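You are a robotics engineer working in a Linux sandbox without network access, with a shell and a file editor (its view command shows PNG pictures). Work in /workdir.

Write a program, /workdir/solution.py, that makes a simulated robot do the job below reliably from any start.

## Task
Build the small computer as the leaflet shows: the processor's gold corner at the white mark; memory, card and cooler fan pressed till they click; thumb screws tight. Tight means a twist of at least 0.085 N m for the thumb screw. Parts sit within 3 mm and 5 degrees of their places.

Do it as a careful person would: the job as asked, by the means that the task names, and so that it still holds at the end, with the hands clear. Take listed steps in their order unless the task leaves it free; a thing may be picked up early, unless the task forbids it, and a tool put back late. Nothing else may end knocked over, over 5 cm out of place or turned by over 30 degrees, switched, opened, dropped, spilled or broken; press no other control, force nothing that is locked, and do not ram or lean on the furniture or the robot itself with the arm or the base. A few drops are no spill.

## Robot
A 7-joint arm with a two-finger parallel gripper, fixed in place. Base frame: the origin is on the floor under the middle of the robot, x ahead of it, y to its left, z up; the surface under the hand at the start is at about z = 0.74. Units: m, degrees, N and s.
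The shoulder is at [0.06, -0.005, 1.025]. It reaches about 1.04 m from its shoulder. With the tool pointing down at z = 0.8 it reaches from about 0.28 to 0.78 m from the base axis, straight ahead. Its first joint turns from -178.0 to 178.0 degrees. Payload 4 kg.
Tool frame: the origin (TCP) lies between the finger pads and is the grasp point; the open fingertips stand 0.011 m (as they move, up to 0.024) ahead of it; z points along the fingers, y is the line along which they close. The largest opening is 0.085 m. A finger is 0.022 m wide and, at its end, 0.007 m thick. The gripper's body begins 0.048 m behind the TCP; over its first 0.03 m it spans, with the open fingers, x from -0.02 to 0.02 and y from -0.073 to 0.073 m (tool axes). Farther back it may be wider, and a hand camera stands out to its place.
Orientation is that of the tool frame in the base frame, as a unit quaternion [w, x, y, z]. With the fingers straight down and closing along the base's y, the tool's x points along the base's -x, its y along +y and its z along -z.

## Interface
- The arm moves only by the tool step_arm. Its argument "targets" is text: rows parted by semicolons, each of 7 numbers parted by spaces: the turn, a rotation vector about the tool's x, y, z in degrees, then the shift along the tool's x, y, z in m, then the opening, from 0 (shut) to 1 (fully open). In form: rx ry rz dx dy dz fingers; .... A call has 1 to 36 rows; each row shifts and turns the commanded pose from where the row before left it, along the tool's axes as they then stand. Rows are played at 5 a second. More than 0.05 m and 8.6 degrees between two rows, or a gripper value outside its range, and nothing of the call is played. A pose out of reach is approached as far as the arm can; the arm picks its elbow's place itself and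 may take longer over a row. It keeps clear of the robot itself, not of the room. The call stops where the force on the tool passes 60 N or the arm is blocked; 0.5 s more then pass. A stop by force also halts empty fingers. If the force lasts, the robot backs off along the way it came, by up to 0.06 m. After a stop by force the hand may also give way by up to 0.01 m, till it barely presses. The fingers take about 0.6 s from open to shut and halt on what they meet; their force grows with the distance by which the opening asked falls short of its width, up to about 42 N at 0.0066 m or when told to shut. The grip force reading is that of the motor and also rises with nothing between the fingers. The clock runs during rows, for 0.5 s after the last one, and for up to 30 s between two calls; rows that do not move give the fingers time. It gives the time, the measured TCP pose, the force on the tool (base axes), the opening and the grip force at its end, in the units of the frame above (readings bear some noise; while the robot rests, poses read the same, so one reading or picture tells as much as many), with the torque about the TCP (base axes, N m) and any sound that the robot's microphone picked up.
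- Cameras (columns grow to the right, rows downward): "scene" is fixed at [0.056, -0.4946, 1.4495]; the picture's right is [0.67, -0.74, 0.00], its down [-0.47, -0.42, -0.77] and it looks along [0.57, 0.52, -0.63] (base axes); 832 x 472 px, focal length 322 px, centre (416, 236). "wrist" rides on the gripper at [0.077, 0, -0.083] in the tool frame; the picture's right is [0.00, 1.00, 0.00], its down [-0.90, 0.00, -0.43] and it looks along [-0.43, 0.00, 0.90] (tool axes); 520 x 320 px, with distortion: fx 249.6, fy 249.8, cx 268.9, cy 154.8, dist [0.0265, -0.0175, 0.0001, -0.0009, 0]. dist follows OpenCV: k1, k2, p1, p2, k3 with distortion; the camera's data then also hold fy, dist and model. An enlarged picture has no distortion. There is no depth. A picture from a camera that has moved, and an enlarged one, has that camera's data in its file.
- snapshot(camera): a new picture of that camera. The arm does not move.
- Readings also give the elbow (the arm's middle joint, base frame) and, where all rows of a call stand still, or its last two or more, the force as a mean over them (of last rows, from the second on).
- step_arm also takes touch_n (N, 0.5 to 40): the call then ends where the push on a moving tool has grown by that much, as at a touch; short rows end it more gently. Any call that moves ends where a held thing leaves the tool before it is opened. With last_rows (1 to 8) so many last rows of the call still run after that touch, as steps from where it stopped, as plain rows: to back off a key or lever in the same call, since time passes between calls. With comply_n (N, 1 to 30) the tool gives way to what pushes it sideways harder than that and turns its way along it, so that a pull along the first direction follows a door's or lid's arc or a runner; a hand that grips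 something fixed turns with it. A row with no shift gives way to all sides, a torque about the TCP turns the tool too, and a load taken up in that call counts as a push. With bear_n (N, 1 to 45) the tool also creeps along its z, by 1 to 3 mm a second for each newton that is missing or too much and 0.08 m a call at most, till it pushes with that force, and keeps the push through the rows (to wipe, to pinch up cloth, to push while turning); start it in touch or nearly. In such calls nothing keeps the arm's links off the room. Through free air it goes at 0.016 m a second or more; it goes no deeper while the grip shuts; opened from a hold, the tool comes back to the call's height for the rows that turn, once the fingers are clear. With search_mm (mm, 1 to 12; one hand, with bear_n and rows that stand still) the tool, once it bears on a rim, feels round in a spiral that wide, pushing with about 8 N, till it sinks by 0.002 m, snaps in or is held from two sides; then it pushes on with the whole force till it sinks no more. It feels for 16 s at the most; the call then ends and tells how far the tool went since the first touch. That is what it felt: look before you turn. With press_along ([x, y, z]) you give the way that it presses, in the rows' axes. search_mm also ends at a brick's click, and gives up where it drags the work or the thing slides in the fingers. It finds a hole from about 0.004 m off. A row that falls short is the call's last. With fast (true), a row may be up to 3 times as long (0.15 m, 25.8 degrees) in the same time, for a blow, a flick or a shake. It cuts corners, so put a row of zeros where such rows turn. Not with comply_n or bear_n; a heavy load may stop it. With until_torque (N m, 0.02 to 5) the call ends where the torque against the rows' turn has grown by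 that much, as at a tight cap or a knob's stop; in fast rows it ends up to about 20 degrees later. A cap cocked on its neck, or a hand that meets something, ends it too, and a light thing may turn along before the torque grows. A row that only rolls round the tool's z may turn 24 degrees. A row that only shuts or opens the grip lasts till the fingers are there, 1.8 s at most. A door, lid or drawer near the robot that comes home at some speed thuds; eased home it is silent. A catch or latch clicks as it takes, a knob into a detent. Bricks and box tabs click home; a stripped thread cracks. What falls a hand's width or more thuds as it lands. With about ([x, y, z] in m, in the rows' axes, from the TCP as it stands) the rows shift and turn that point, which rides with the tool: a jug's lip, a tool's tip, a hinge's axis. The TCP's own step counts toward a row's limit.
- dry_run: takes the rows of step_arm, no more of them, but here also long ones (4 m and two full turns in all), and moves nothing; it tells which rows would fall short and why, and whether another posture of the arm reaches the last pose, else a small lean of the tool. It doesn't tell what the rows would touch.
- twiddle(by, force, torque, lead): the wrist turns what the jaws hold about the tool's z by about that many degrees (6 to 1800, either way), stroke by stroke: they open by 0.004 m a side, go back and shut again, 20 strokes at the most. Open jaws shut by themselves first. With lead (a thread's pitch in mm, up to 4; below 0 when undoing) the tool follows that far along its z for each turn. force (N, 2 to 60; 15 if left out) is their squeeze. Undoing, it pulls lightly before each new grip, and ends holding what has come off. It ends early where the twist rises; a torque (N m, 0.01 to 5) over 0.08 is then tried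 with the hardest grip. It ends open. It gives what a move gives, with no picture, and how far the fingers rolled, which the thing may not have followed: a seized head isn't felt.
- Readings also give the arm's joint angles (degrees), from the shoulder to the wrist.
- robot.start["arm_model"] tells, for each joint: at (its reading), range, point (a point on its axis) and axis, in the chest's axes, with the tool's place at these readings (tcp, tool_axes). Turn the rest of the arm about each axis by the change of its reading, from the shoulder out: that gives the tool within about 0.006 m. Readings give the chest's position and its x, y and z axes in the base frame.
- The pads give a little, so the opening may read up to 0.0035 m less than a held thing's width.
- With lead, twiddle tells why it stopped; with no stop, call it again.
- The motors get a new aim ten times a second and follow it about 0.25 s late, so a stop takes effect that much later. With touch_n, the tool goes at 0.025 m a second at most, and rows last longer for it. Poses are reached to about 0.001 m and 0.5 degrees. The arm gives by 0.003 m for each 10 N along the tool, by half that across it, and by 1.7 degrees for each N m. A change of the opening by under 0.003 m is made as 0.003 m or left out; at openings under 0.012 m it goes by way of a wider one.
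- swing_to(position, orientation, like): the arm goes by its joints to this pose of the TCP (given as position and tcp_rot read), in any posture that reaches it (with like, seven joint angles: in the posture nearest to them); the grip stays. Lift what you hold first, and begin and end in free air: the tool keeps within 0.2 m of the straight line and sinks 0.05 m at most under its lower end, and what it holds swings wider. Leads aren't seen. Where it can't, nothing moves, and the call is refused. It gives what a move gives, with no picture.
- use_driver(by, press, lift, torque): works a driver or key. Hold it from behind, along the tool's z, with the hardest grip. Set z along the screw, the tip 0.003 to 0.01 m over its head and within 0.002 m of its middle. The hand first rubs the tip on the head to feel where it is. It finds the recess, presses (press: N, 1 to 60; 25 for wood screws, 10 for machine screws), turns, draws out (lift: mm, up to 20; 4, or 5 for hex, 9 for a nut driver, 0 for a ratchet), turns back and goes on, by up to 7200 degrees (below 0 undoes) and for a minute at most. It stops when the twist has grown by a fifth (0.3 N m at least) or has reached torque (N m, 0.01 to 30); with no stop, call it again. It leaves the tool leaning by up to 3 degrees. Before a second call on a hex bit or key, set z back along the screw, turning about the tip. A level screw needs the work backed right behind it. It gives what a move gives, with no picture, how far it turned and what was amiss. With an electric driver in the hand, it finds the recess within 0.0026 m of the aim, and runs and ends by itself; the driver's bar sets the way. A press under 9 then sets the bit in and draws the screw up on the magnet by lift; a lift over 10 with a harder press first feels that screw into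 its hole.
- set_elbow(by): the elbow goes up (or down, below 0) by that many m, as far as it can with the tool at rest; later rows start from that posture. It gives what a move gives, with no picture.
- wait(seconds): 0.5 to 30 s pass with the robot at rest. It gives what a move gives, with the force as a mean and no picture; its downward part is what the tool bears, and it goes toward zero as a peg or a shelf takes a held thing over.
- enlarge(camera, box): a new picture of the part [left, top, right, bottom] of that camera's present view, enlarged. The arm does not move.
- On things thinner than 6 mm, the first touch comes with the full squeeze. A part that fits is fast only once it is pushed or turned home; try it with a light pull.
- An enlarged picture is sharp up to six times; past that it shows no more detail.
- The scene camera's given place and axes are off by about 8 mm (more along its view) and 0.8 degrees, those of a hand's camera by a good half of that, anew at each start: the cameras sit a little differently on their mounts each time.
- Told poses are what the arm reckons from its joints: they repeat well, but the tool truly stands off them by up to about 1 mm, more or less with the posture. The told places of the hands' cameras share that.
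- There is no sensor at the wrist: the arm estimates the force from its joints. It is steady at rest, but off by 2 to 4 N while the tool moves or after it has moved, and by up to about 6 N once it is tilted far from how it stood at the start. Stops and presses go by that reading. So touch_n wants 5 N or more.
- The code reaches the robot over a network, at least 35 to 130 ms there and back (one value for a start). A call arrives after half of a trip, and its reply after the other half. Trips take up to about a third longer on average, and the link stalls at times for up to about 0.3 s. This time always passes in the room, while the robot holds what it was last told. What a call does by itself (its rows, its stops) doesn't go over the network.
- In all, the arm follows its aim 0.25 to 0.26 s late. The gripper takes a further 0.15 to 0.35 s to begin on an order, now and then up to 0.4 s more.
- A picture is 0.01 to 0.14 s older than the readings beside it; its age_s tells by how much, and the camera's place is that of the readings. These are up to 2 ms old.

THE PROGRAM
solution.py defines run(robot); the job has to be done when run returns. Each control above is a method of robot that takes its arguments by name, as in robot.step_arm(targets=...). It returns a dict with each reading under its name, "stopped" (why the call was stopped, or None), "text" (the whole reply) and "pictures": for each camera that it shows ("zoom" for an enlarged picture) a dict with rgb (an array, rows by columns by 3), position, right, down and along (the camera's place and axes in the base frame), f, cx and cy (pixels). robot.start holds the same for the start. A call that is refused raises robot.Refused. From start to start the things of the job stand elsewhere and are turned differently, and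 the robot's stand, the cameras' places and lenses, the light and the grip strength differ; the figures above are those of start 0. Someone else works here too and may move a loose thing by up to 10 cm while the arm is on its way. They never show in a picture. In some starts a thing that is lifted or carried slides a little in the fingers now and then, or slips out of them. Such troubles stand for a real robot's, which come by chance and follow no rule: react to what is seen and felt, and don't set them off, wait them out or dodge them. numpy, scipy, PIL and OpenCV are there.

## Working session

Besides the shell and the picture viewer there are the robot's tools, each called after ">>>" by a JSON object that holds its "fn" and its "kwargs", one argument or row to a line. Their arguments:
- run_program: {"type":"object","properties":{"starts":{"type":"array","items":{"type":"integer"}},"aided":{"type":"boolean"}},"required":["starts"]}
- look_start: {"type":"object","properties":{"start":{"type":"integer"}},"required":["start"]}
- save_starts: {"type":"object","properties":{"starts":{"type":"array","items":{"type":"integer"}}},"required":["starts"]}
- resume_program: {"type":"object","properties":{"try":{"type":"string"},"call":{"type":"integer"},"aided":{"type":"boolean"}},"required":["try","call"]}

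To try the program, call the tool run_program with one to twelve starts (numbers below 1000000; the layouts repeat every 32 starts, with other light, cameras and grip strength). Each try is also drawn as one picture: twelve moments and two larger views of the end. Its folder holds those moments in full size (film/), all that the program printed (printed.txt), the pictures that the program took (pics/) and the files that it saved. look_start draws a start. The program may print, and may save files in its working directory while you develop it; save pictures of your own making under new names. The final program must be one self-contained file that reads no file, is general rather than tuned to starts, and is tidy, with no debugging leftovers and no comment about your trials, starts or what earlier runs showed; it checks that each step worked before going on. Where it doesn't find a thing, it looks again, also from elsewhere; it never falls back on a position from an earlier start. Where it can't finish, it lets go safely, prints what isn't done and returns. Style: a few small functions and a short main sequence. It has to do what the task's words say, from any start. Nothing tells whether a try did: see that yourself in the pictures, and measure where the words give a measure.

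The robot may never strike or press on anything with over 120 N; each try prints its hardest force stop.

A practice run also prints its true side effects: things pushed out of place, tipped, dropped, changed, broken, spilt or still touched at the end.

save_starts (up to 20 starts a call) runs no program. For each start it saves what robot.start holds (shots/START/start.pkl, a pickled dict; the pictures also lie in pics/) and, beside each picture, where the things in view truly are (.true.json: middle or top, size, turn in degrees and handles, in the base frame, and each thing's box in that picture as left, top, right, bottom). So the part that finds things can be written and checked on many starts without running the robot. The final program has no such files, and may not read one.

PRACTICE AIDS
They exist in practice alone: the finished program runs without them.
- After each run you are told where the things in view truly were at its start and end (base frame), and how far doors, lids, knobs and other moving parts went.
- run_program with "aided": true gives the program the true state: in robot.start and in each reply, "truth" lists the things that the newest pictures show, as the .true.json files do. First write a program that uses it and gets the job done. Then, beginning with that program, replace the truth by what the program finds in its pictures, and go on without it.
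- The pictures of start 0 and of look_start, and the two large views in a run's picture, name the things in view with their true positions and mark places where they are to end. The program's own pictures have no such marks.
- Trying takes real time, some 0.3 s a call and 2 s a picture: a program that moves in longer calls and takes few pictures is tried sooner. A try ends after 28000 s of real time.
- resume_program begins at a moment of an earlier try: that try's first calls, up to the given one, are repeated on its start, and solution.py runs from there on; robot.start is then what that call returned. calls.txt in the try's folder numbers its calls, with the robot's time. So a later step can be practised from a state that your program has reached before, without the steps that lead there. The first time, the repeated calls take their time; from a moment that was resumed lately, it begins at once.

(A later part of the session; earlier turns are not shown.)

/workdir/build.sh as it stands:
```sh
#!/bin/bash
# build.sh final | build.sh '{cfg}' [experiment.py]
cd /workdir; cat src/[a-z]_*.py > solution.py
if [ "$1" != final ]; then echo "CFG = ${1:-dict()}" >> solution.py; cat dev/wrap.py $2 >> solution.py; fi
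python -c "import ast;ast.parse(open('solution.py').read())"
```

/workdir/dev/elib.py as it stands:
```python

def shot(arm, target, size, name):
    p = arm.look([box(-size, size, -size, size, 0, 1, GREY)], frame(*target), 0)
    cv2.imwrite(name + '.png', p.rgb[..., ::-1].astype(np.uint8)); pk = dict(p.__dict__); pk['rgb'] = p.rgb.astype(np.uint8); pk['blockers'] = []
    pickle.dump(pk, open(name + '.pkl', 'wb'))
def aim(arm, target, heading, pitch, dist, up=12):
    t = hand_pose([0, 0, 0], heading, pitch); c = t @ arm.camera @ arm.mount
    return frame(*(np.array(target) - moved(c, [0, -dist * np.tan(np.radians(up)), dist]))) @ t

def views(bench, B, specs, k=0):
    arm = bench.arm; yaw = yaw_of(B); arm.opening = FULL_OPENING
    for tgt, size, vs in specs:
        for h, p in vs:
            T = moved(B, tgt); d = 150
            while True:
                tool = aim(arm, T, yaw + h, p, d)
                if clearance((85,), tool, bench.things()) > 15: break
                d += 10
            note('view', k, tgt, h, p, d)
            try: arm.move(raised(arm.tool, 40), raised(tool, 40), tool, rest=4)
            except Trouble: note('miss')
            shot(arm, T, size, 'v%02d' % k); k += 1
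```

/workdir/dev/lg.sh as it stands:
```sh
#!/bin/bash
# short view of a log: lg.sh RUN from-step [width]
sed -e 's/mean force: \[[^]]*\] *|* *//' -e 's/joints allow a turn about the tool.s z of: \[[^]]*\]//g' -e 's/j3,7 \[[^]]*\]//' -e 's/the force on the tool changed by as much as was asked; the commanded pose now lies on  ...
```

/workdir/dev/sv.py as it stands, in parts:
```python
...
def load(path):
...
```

View /workdir/tmp/m.png

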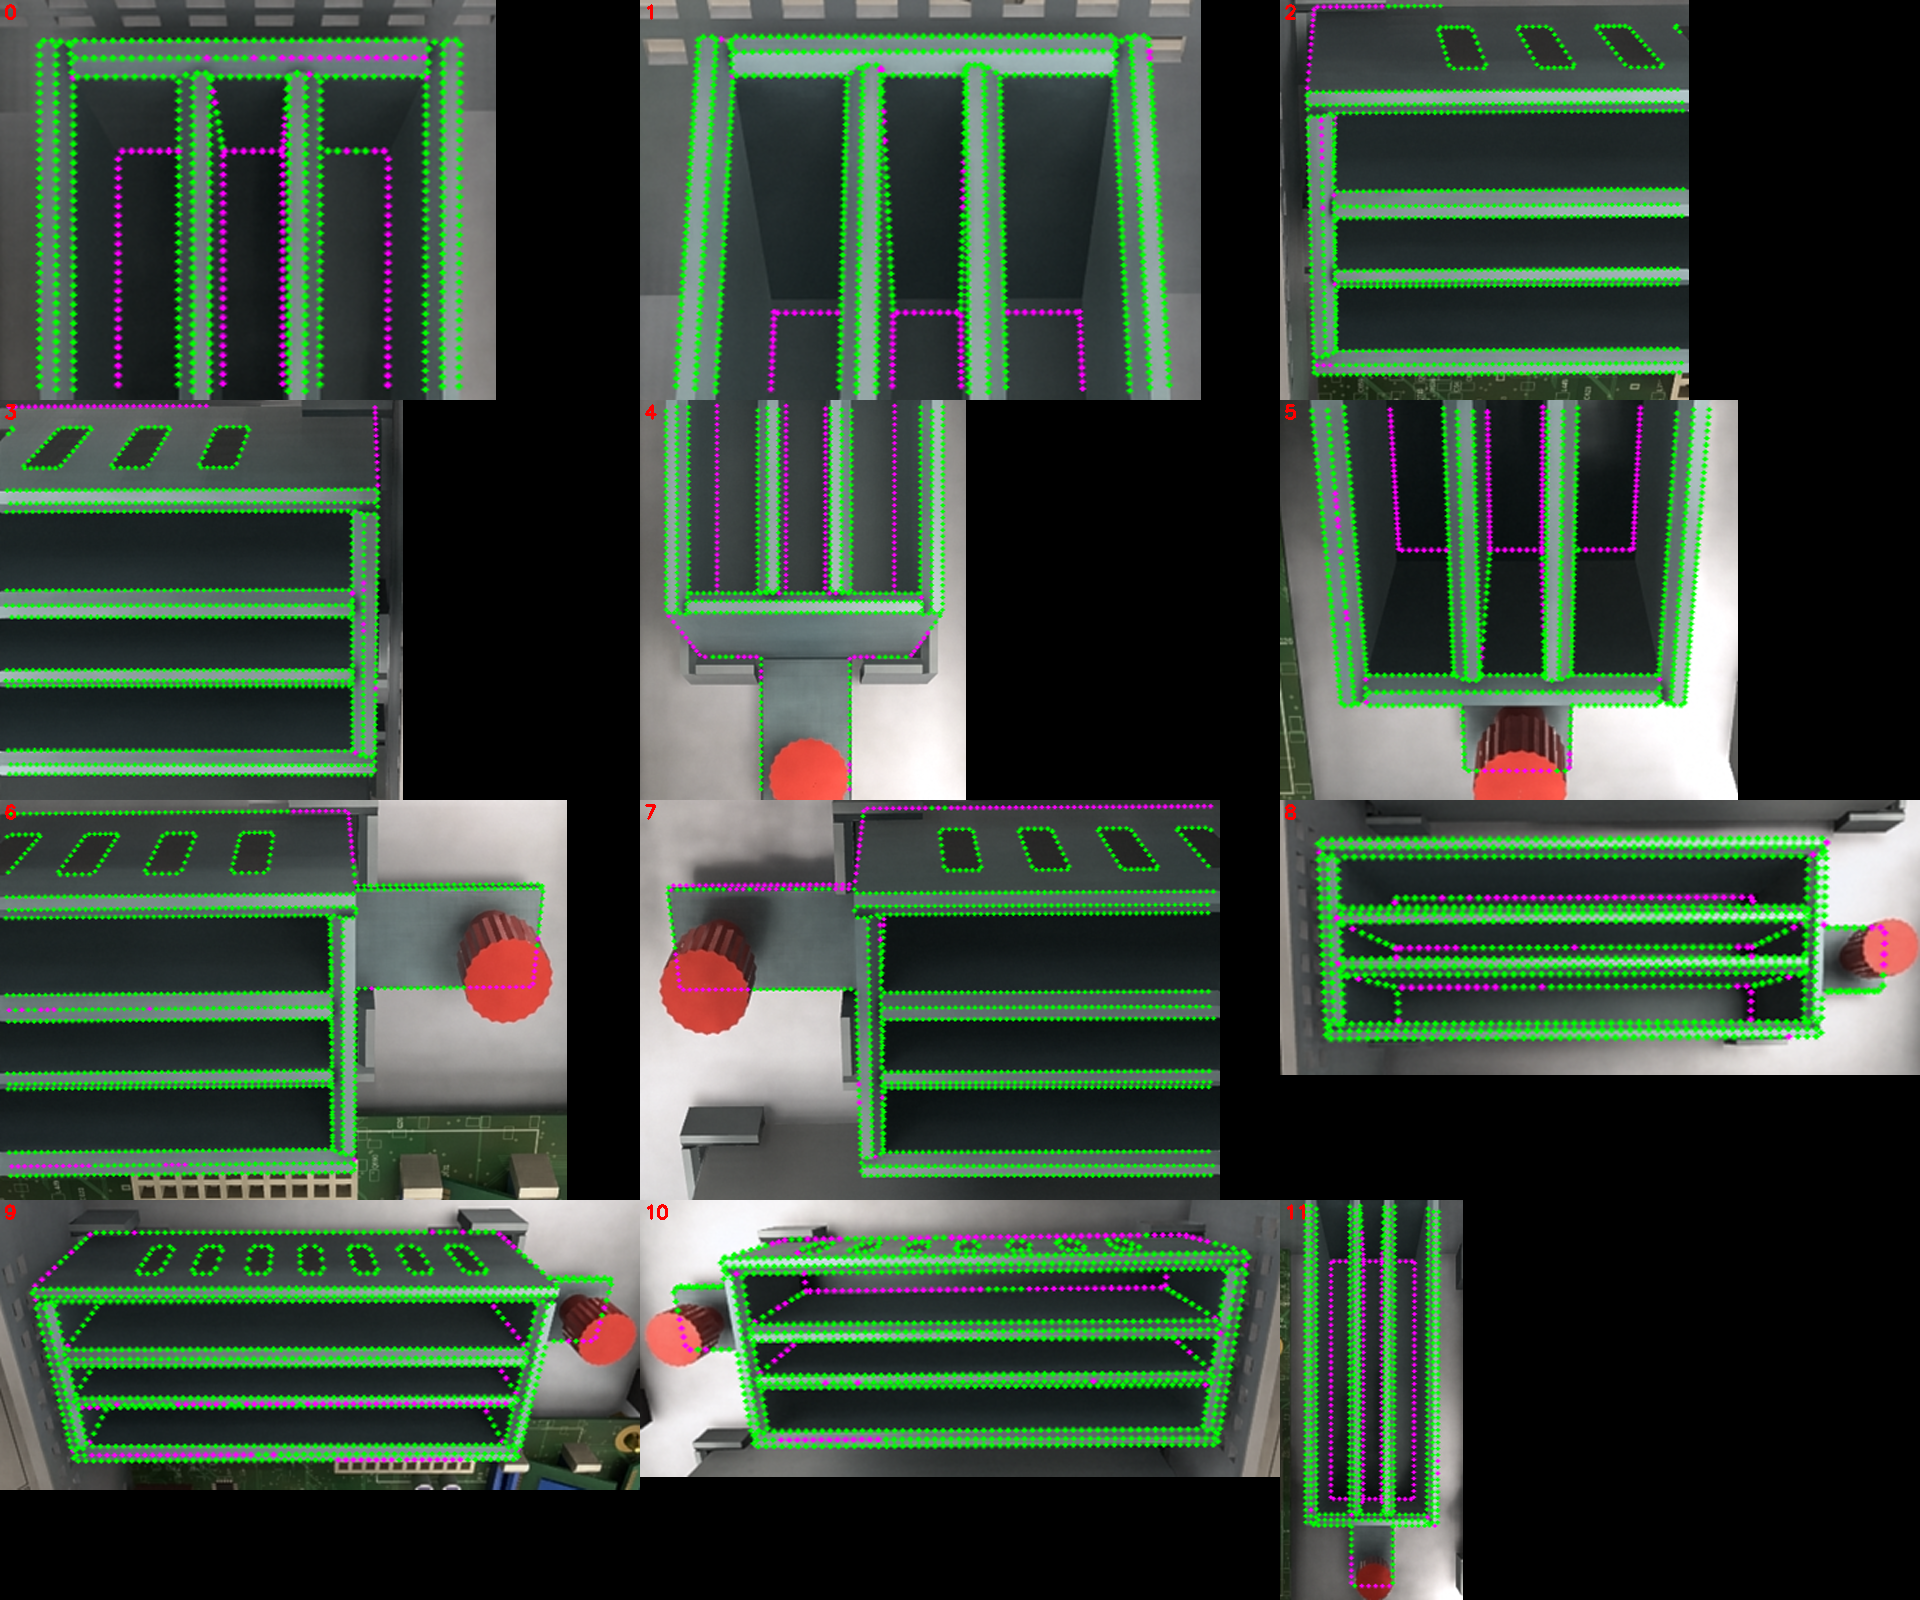

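```bash
cd /workdir
dev/lg.sh 015_start1 5 170 | sed '/== step 8/,$d' | grep -v -e 'inspect' -e colour; grep -n "joint" runs/015_start5/log.txt | grep -v "joints allow" | cut -c1-420 | tail -3; grep -c . runs/015_start5/log.txt; python -c "
import pickle,glob
s=pickle.load(open(glob.glob('shots/*/start.pkl')[0],'rb')); print(str(s['arm_model'])[:1500])"
```

```text
== step 5 cooler fan after call 125
 plan [ 0 0 25.39 0. 0 0. 180. ] (50, 62, 90)
 fit#63 approach d [ 0.61 -0.02 -0.33 0 0. 0.05] m 0.86
felt [-0.11 0.29 0.36 -0.09 -0.07 0.04]
 c139 233s grip<pick 3 [-22.5 544.7 764.8] F [0.0, 0.9, 0.1] w 50.0 g 42.3 
 fit#64 measure_held d [-0.03 0.01 0. 0 0. 0. ] m 0.52
 fit#65 measure_held d [ 2.33 -0.33 -0.93 0 2.32 0 ] m 0.33
 fit#66 measure_case d [-0.37 -0.23 0.1 0. 0. 0.03] m 0.71
 c150 252s shift<place 10 {'touch_n': 7} [378.2 465.1 819.5] F [1.0, 0.1, 4.8] w 50.0 g 42.7 
depth [-0.86 -0.44 0.7 0.32 0.01 0.02]
 c151 253s shift<press<place 5 [378.4 465.2 819.4] F [-1.0, -0.9, 9.7] w 50.0 g 42.7 
 c152 255s shift<press<place 5 [378.2 465.1 819.3] F [-0.6, -1.1, 12.6] w 50.0 g 42.9 
 c153 256s shift<press<place 5 [378.2 465.3 819.2] F [-1.3, -2.4, 17.5] w 50.0 g 43.3 
 c154 258s shift<press<place 5 [378.2 465.2 819.1] F [-2.4, -3.0, 22.1] w 50.0 g 42.7 
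 c155 259s shift<press<place 5 [378.1 465.2 819.1] F [-1.9, -3.1, 25.0] w 50.0 g 42.9 
KEYS ['stopped', 'text', 'time', 'position', 'tcp_rot', 'wrist_force', 'mean force', 'moment', 'gripper_width', 'grasp_force', 'joint angles', 'elbow', "joints allow a tu
 c156 261s shift<press<place 5 [378. 465. 818.1] F [-2.5, -4.4, 27.9] w 50.0 g 43.1 | heard: snap
pressed [-0.78 -0.56 -0.7 0.2 0.31 0.13] True
 c157 262s shift<place 4 [378. 464.9 818.2] F [-0.2, -0.4, 14.7] w 50.0 g 43.0 
 fit#67 measure_case d [-0.07 0.02 -0.14 0. 0. -0.02] m 0.64
result [-0.52 -0.37 -0.36 -0.09 0.71 0.12] 0.86
== step 6 card after call 162
 plan [0 0. 57.84 0 0 0 90. ] (1.5, 13.5, 0)
 fit#71 approach d [ 0.01 -0.38 0.1 0 0. 0.02] m 0.66
felt [ 0.39 0.6 0.07 -0.14 0.19 -0.01]
 c176 292s grip<pick 3 [383. 191.6 802.6] F [-0.3, 0.9, 0.4] w 1.3 g 35.3 
 fit#72 measure_held d [ 0.32 0.03 0 0 0. 0 ] m 0.66
 fit#73 measure_held d [ 0.79 0.01 -1.64 0 0.49 0. ] m 0.69
 fit#74 measure_case d [ 0.25 -0.09 0.26 0. 0. 0.02] m 0.65
 c185 307s shift<place 12 {'touch_n': 7} [332.3 534.5 824.2] F [0.1, 0.2, 0.1] w 1.3 g 35.7 STOP stopped in row 7: TOUCH 
depth [-0.06 0.04 8.62 -0.11 -0.23 0.2 ]
 c186 314s place 4 {'bear_n': 9, 'search_mm': 3} [335.8 535.4 818.6] F [-0.3, 1.1, 1.5] w 1.3 g 35.8 STOP stopped in row 4: it sank and bears again, or is held from two s
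searched [ 0.55 3.67 3.03 0.42 1.04 -0.52]
 c187 316s shift<press<place 5 [335.6 535.7 818.5] F [-0.8, 0.3, 5.5] w 1.3 g 35.6 
 c188 317s shift<press<place 5 [335.5 535.9 818.5] F [-1.1, -0.7, 8.5] w 1.3 g 35.4 
 c189 319s shift<press<place 5 [335.6 535.8 818.4] F [-2.0, -1.1, 12.7] w 1.3 g 35.6 
 c190 321s shift<press<place 5 [335.6 535.8 818.4] F [-2.4, -2.1, 15.7] w 1.3 g 35.6 
 c191 322s shift<press<place 5 [335.5 535.9 818.3] F [-3.0, -3.6, 20.2] w 1.3 g 35.6 
 c192 324s shift<press<place 5 [335.4 535.7 818.3] F [-3.0, -2.2, 22.1] w 1.3 g 36.0 
 c193 325s shift<press<place 5 [335.5 535.8 818.3] F [-3.6, -3.5, 26.5] w 1.3 g 34.9 
 c194 327s shift<press<place 5 [335.5 535.4 818.1] F [-3.0, -2.3, 28.2] w 1.3 g 35.2 
KEYS ['stopped', 'text', 'time', 'position', 'tcp_rot', 'wrist_force', 'mean force', 'moment', 'gripper_width', 'grasp_force', 'joint angles', 'elbow', "joints allow a tu
 c195 328s shift<press<place 5 [335.1 535.7 817.5] F [-3.5, -3.4, 31.7] w 1.6 g 35.6 | heard: snap
pressed [-0.15 3.99 1.94 1.04 1.03 -0.52] True
 c196 330s shift<place 4 [335.1 535.6 817.5] F [-1.8, 0.7, 19.6] w 1.3 g 35.8 
 fit#75 measure_case d [ 0.13 0.32 0.04 0. 0. -0.01] m 0.66
result [ 0.14 1.61 0. -0.47 -0.21 -0.47] 0.71
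== step 7 memory after call 201
 plan [ 0. 0. 41.95 0 0. 0 0. ] (5, 17, 0)
 fit#79 approach d [-0.63 0.16 0.06 0. 0 -0.02] m 0.83
felt [-0.2 -0.17 0.2 0 0 -0.28]
 c209 356s grip<pick 3 [513.1 108.3 787.1] F [0.1, -0.9, 0.2] w 4.9 g 40.1 
 fit#80 measure_held d [ 1.24 -0.41 0 0. 0 0 ] m 0.48
 fit#81 measure_held d [-4.44 -0.47 1.34 0. 2.07 0 ] m 0.47
 fit#82 measure_case d [-0.28 0.2 0.4 0 0. -0.08] m 0.73
 c221 375s shift<place 15 {'touch_n': 7} [332.4 431.2 811.4] F [-0.1, -0.1, 1.8] w 4.9 g 39.8 STOP stopped in row 9: TOUCH 
depth [ 0.38 0.59 9.85 0.19 -0.02 -0.02]
 c222 381s place 4 {'bear_n': 9, 'search_mm': 3} [328.6 427.9 800.2] F [0.0, 2.2, 0.7] w 4.9 g 40.2 STOP stopped in row 4: it sank and bears again, or is held from two si
searched [-0.1 -4.58 -1.35 0. 0.15 0.34]
 c223 383s shift<press<place 5 [329.2 428.5 800. ] F [-1.1, -0.5, 5.3] w 4.9 g 39.9 
 c224 384s shift<press<place 5 [329.3 428.5 800. ] F [-0.7, -0.1, 7.3] w 4.9 g 40.0 
 c225 386s shift<press<place 5 [329.3 428.5 800. ] F [-1.9, -1.4, 13.2] w 4.9 g 40.1 
 c226 388s shift<press<place 5 [329.3 428.5 800. ] F [-2.9, -3.1, 18.6] w 4.9 g 39.6 
 c227 389s shift<press<place 5 [329.3 428.5 800. ] F [-2.3, -3.5, 21.8] w 4.9 g 39.7 
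 c228 391s shift<press<place 5 [329.2 428.5 799.9] F [-3.6, -3.6, 26.9] w 4.9 g 39.9 
 c229 392s shift<press<place 5 [329.2 428.4 799.9] F [-3.2, -4.4, 31.8] w 4.9 g 39.6 
 c230 394s shift<press<place 5 [329.2 428.4 799.9] F [-3.8, -5.5, 35.4] w 4.9 g 39.8 
 c231 395s shift<press<place 5 [329.1 428.5 798.3] F [-2.6, -4.2, 37.7] w 4.9 g 39.5 
 c232 397s shift<press<place 5 [329. 428.4 795.7] F [-3.6, -3.3, 37.7] w 4.9 g 39.9 
 c233 399s shift<press<place 5 [328.8 428.3 793.3] F [-3.2, -2.4, 38.2] w 4.9 g 40.1 
 c234 400s shift<press<place 5 [329.1 428.3 790.3] F [-2.8, -2.3, 37.9] w 4.9 g 39.8 
pressed [ -0.27 -3.15 -11.25 1.1 0.48 0.34] False
 c235 402s shift<place 5 [329. 428.3 790.2] F [0.7, 3.6, 17.2] w 4.9 g 39.0 
 fit#83 measure_case d [-0.6 0.09 -0.17 0 0. 0.03] m 0.64
result [ 1.25 -1.62 -1.98 -0.59 -0.19 0.11] 0.79
1:keys ['stopped', 'text', 'time', 'position', 'tcp_rot', 'wrist_force', 'moment', 'gripper_width', 'grasp_force', 'joint angles', 'elbow', 'chest position', 'chest axes', 'truth', 'pictures', 'arm_model']
514
{'at': [35.81, 26.06, -6.23, 70.4, 2.76, 83.65, 138.4], 'range': [[-175.0, 175.0], [-126.0, 126.0], [-175.0, 175.0], [2.0, 145.0], [-175.0, 175.0], [-117.0, 117.0], [-175.0, 175.0]], 'point': [[0.06, 0.0, -0.1284], [0.0631, -0.0044, 0.0], [0.1418, 0.0445, 0.189], [0.2126, 0.1034, 0.3783], [0.363, 0.246, 0.3556], [0.4415, 0.3162, 0.344], [0.4414, 0.3164, 0.1765]], 'axis': [[0.0, 0.0, 1.0], [-0.5851, 0.811, 0.0], [-0.3563, -0.257, -0.8983], [-0.6607, 0.7491, 0.0477], [-0.7419, -0.6613, 0.1101], [-0.6654, 0.7465, -0.0002], [-0.0005, -0.0002, 1.0]], 'slides': [False, False, False, False, False, False, False], 'tcp': [0.4415, 0.3164, 0.0345], 'tool_axes': [[-1.0, -0.002, -0.0005], [-0.002, 1.0, 0.0002], [0.0005, 0.0002, -1.0]]}
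```

```bash
cd /workdir && grep -n -e "at its end" -e "out of reach" -e "TROUBLE" -e "^== step" runs/015_start5/log.txt | cut -c1-330 | tail -6; dev/lg.sh 015_start5 12 330 | tail -12;  grep -B3 -A1 TROUBLE runs/015_start15/log.txt | cut -c1-400 | head -8
```

```text
481:  c356 822s shift<install<install 7  [ 724.    87.  1018.8] F [1.4, -0.5, 0.3] M [0.05, 0.17, -0.06] w 85.0 g 0.0 j3,7 [12.4, -15.2]  out of reach, approached as far as the arm can: row 1 (row 1: joint 4 at its end (1 is at the shoulder); short by 0.004 m and 0.0 degrees) | joints allow a turn about the tool's z of: [160.0, 
482:  c357 824s go<move<travel 8  [ 724.8   85.9 1018.7] F [1.1, -0.8, 0.2] M [0.04, 0.18, -0.01] w 85.0 g 0.0 j3,7 [12.4, -14.6]  out of reach, approached as far as the arm can: row 3 (row 3: joint 4 at its end (1 is at the shoulder); short by 0.033 m and 6.0 degrees) | joints allow a turn about the tool's z of: [160.0, -190.0]
483:TROUBLE the arm did not get where it should
485:  c359 826s shift<install<install 7  [ 724.4   86.1 1022.6] F [1.7, -0.3, 0.6] M [-0.06, 0.28, -0.03] w 85.0 g 0.1 j3,7 [14.2, -14.4]  out of reach, approached as far as the arm can: row 1 (row 1: joint 4 at its end (1 is at the shoulder); short by 0.004 m and 0.0 degrees) | joints allow a turn about the tool's z of: [160.0,
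486:  c360 827s go<move<travel 8  [ 724.8   84.9 1021.8] F [1.8, 0.1, 0.7] M [-0.16, 0.35, 0.04] w 85.0 g 0.1 j3,7 [14.2, -14.4]  out of reach, approached as far as the arm can: row 3 (row 3: joint 4 at its end (1 is at the shoulder); short by 0.032 m and 6.0 degrees) | joints allow a turn about the tool's z of: [160.0, -190.0]
487:TROUBLE the arm did not get where it should
== step 12 case fan after call 353
TROUBLE the arm did not get where it should
 c355 822s grip 3 [ 724.9 87. 1015.8] F [0.1, -1.0, 0.0] w 85.0 g 0.1 
 c356 822s shift 7 [ 724. 87. 1018.8] F [1.4, -0.5, 0.3] w 85.0 g 0.0 out of reach, approached as far as the arm can: row 1 (row 1: joint 4 at its end (1 is at the shoulder); short by 0.004 m and 0.0 degrees) | 
TROUBLE the arm did not get where it should
 c358 825s grip 3 [ 724.8 86. 1018.8] F [1.1, -0.8, 0.1] w 85.0 g 0.0 
 c359 826s shift 7 [ 724.4 86.1 1022.6] F [1.7, -0.3, 0.6] w 85.0 g 0.1 out of reach, approached as far as the arm can: row 1 (row 1: joint 4 at its end (1 is at the shoulder); short by 0.004 m and 0.0 degrees) | 
TROUBLE the arm did not get where it should
result [0.14 2.41 0.98 0.04 0.19 0.12] 0.69
== step 7 memory after call 183 cpu 35
  c184 331s go<move<travel 19  [ 639.1  224.5 1044.1] F [-0.2, -0.6, 0.5] M [-0.04, -0.29, 0.04] w 84.7 g 0.1 j3,7 [-3.9, 0.1]  out of reach, approached as far as the arm can: row 16 (row 16: joint 6 at its end (1 is at the shoulder); short by 0.009 m and 0.0 degrees) | joints allow a turn about the tool's z of: [170.0, -170.0]
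TROUBLE the arm did not get where it should
  c185 332s grip<install<install 3  [ 639.1  224.5 1044.2] F [-0.2, -0.7, 0.4] M [-0.03, -0.29, 0.04] w 84.7 g 0.1 j3,7 [-4.1, 0.1]  mean force: [-0.2, -0.71, 0.44] | joints allow a turn about the tool's z of: [170.0, -170.0]
  c186 333s shift<install<install 7  [ 637.7  224.3 1050.4] F [-0.9, -0.9, 0.2] M [0.0, -0.32, 0.04] w 84.7 g 0.2 j3,7 [-4.2, 0.0]  out of reach, approached as far as the arm can: row 2 (row 2: joint 6 at its end (1 is at the shoulder); short by 0.008 m and 0.0 degrees) | joints allow a turn about the tool's z of: [170.0, -170.0]
  c187 334s go<move<travel 5  [ 639.6  225.9 1046.9] F [-0.7, -0.3, -0.5] M [-0.12, -0.34, 0.14] w 84.7 g 0.0 j3,7 [-4.1, 0.0]  out of reach, approached as far as the arm can: row 2 (row 2: joint 6 at its end (1 is at the shoulder); short by 0.008 m and 1.0 degrees) | joints allow a turn about the tool's z of: [170.0, -170.0]
TROUBLE the arm did not get where it should
```

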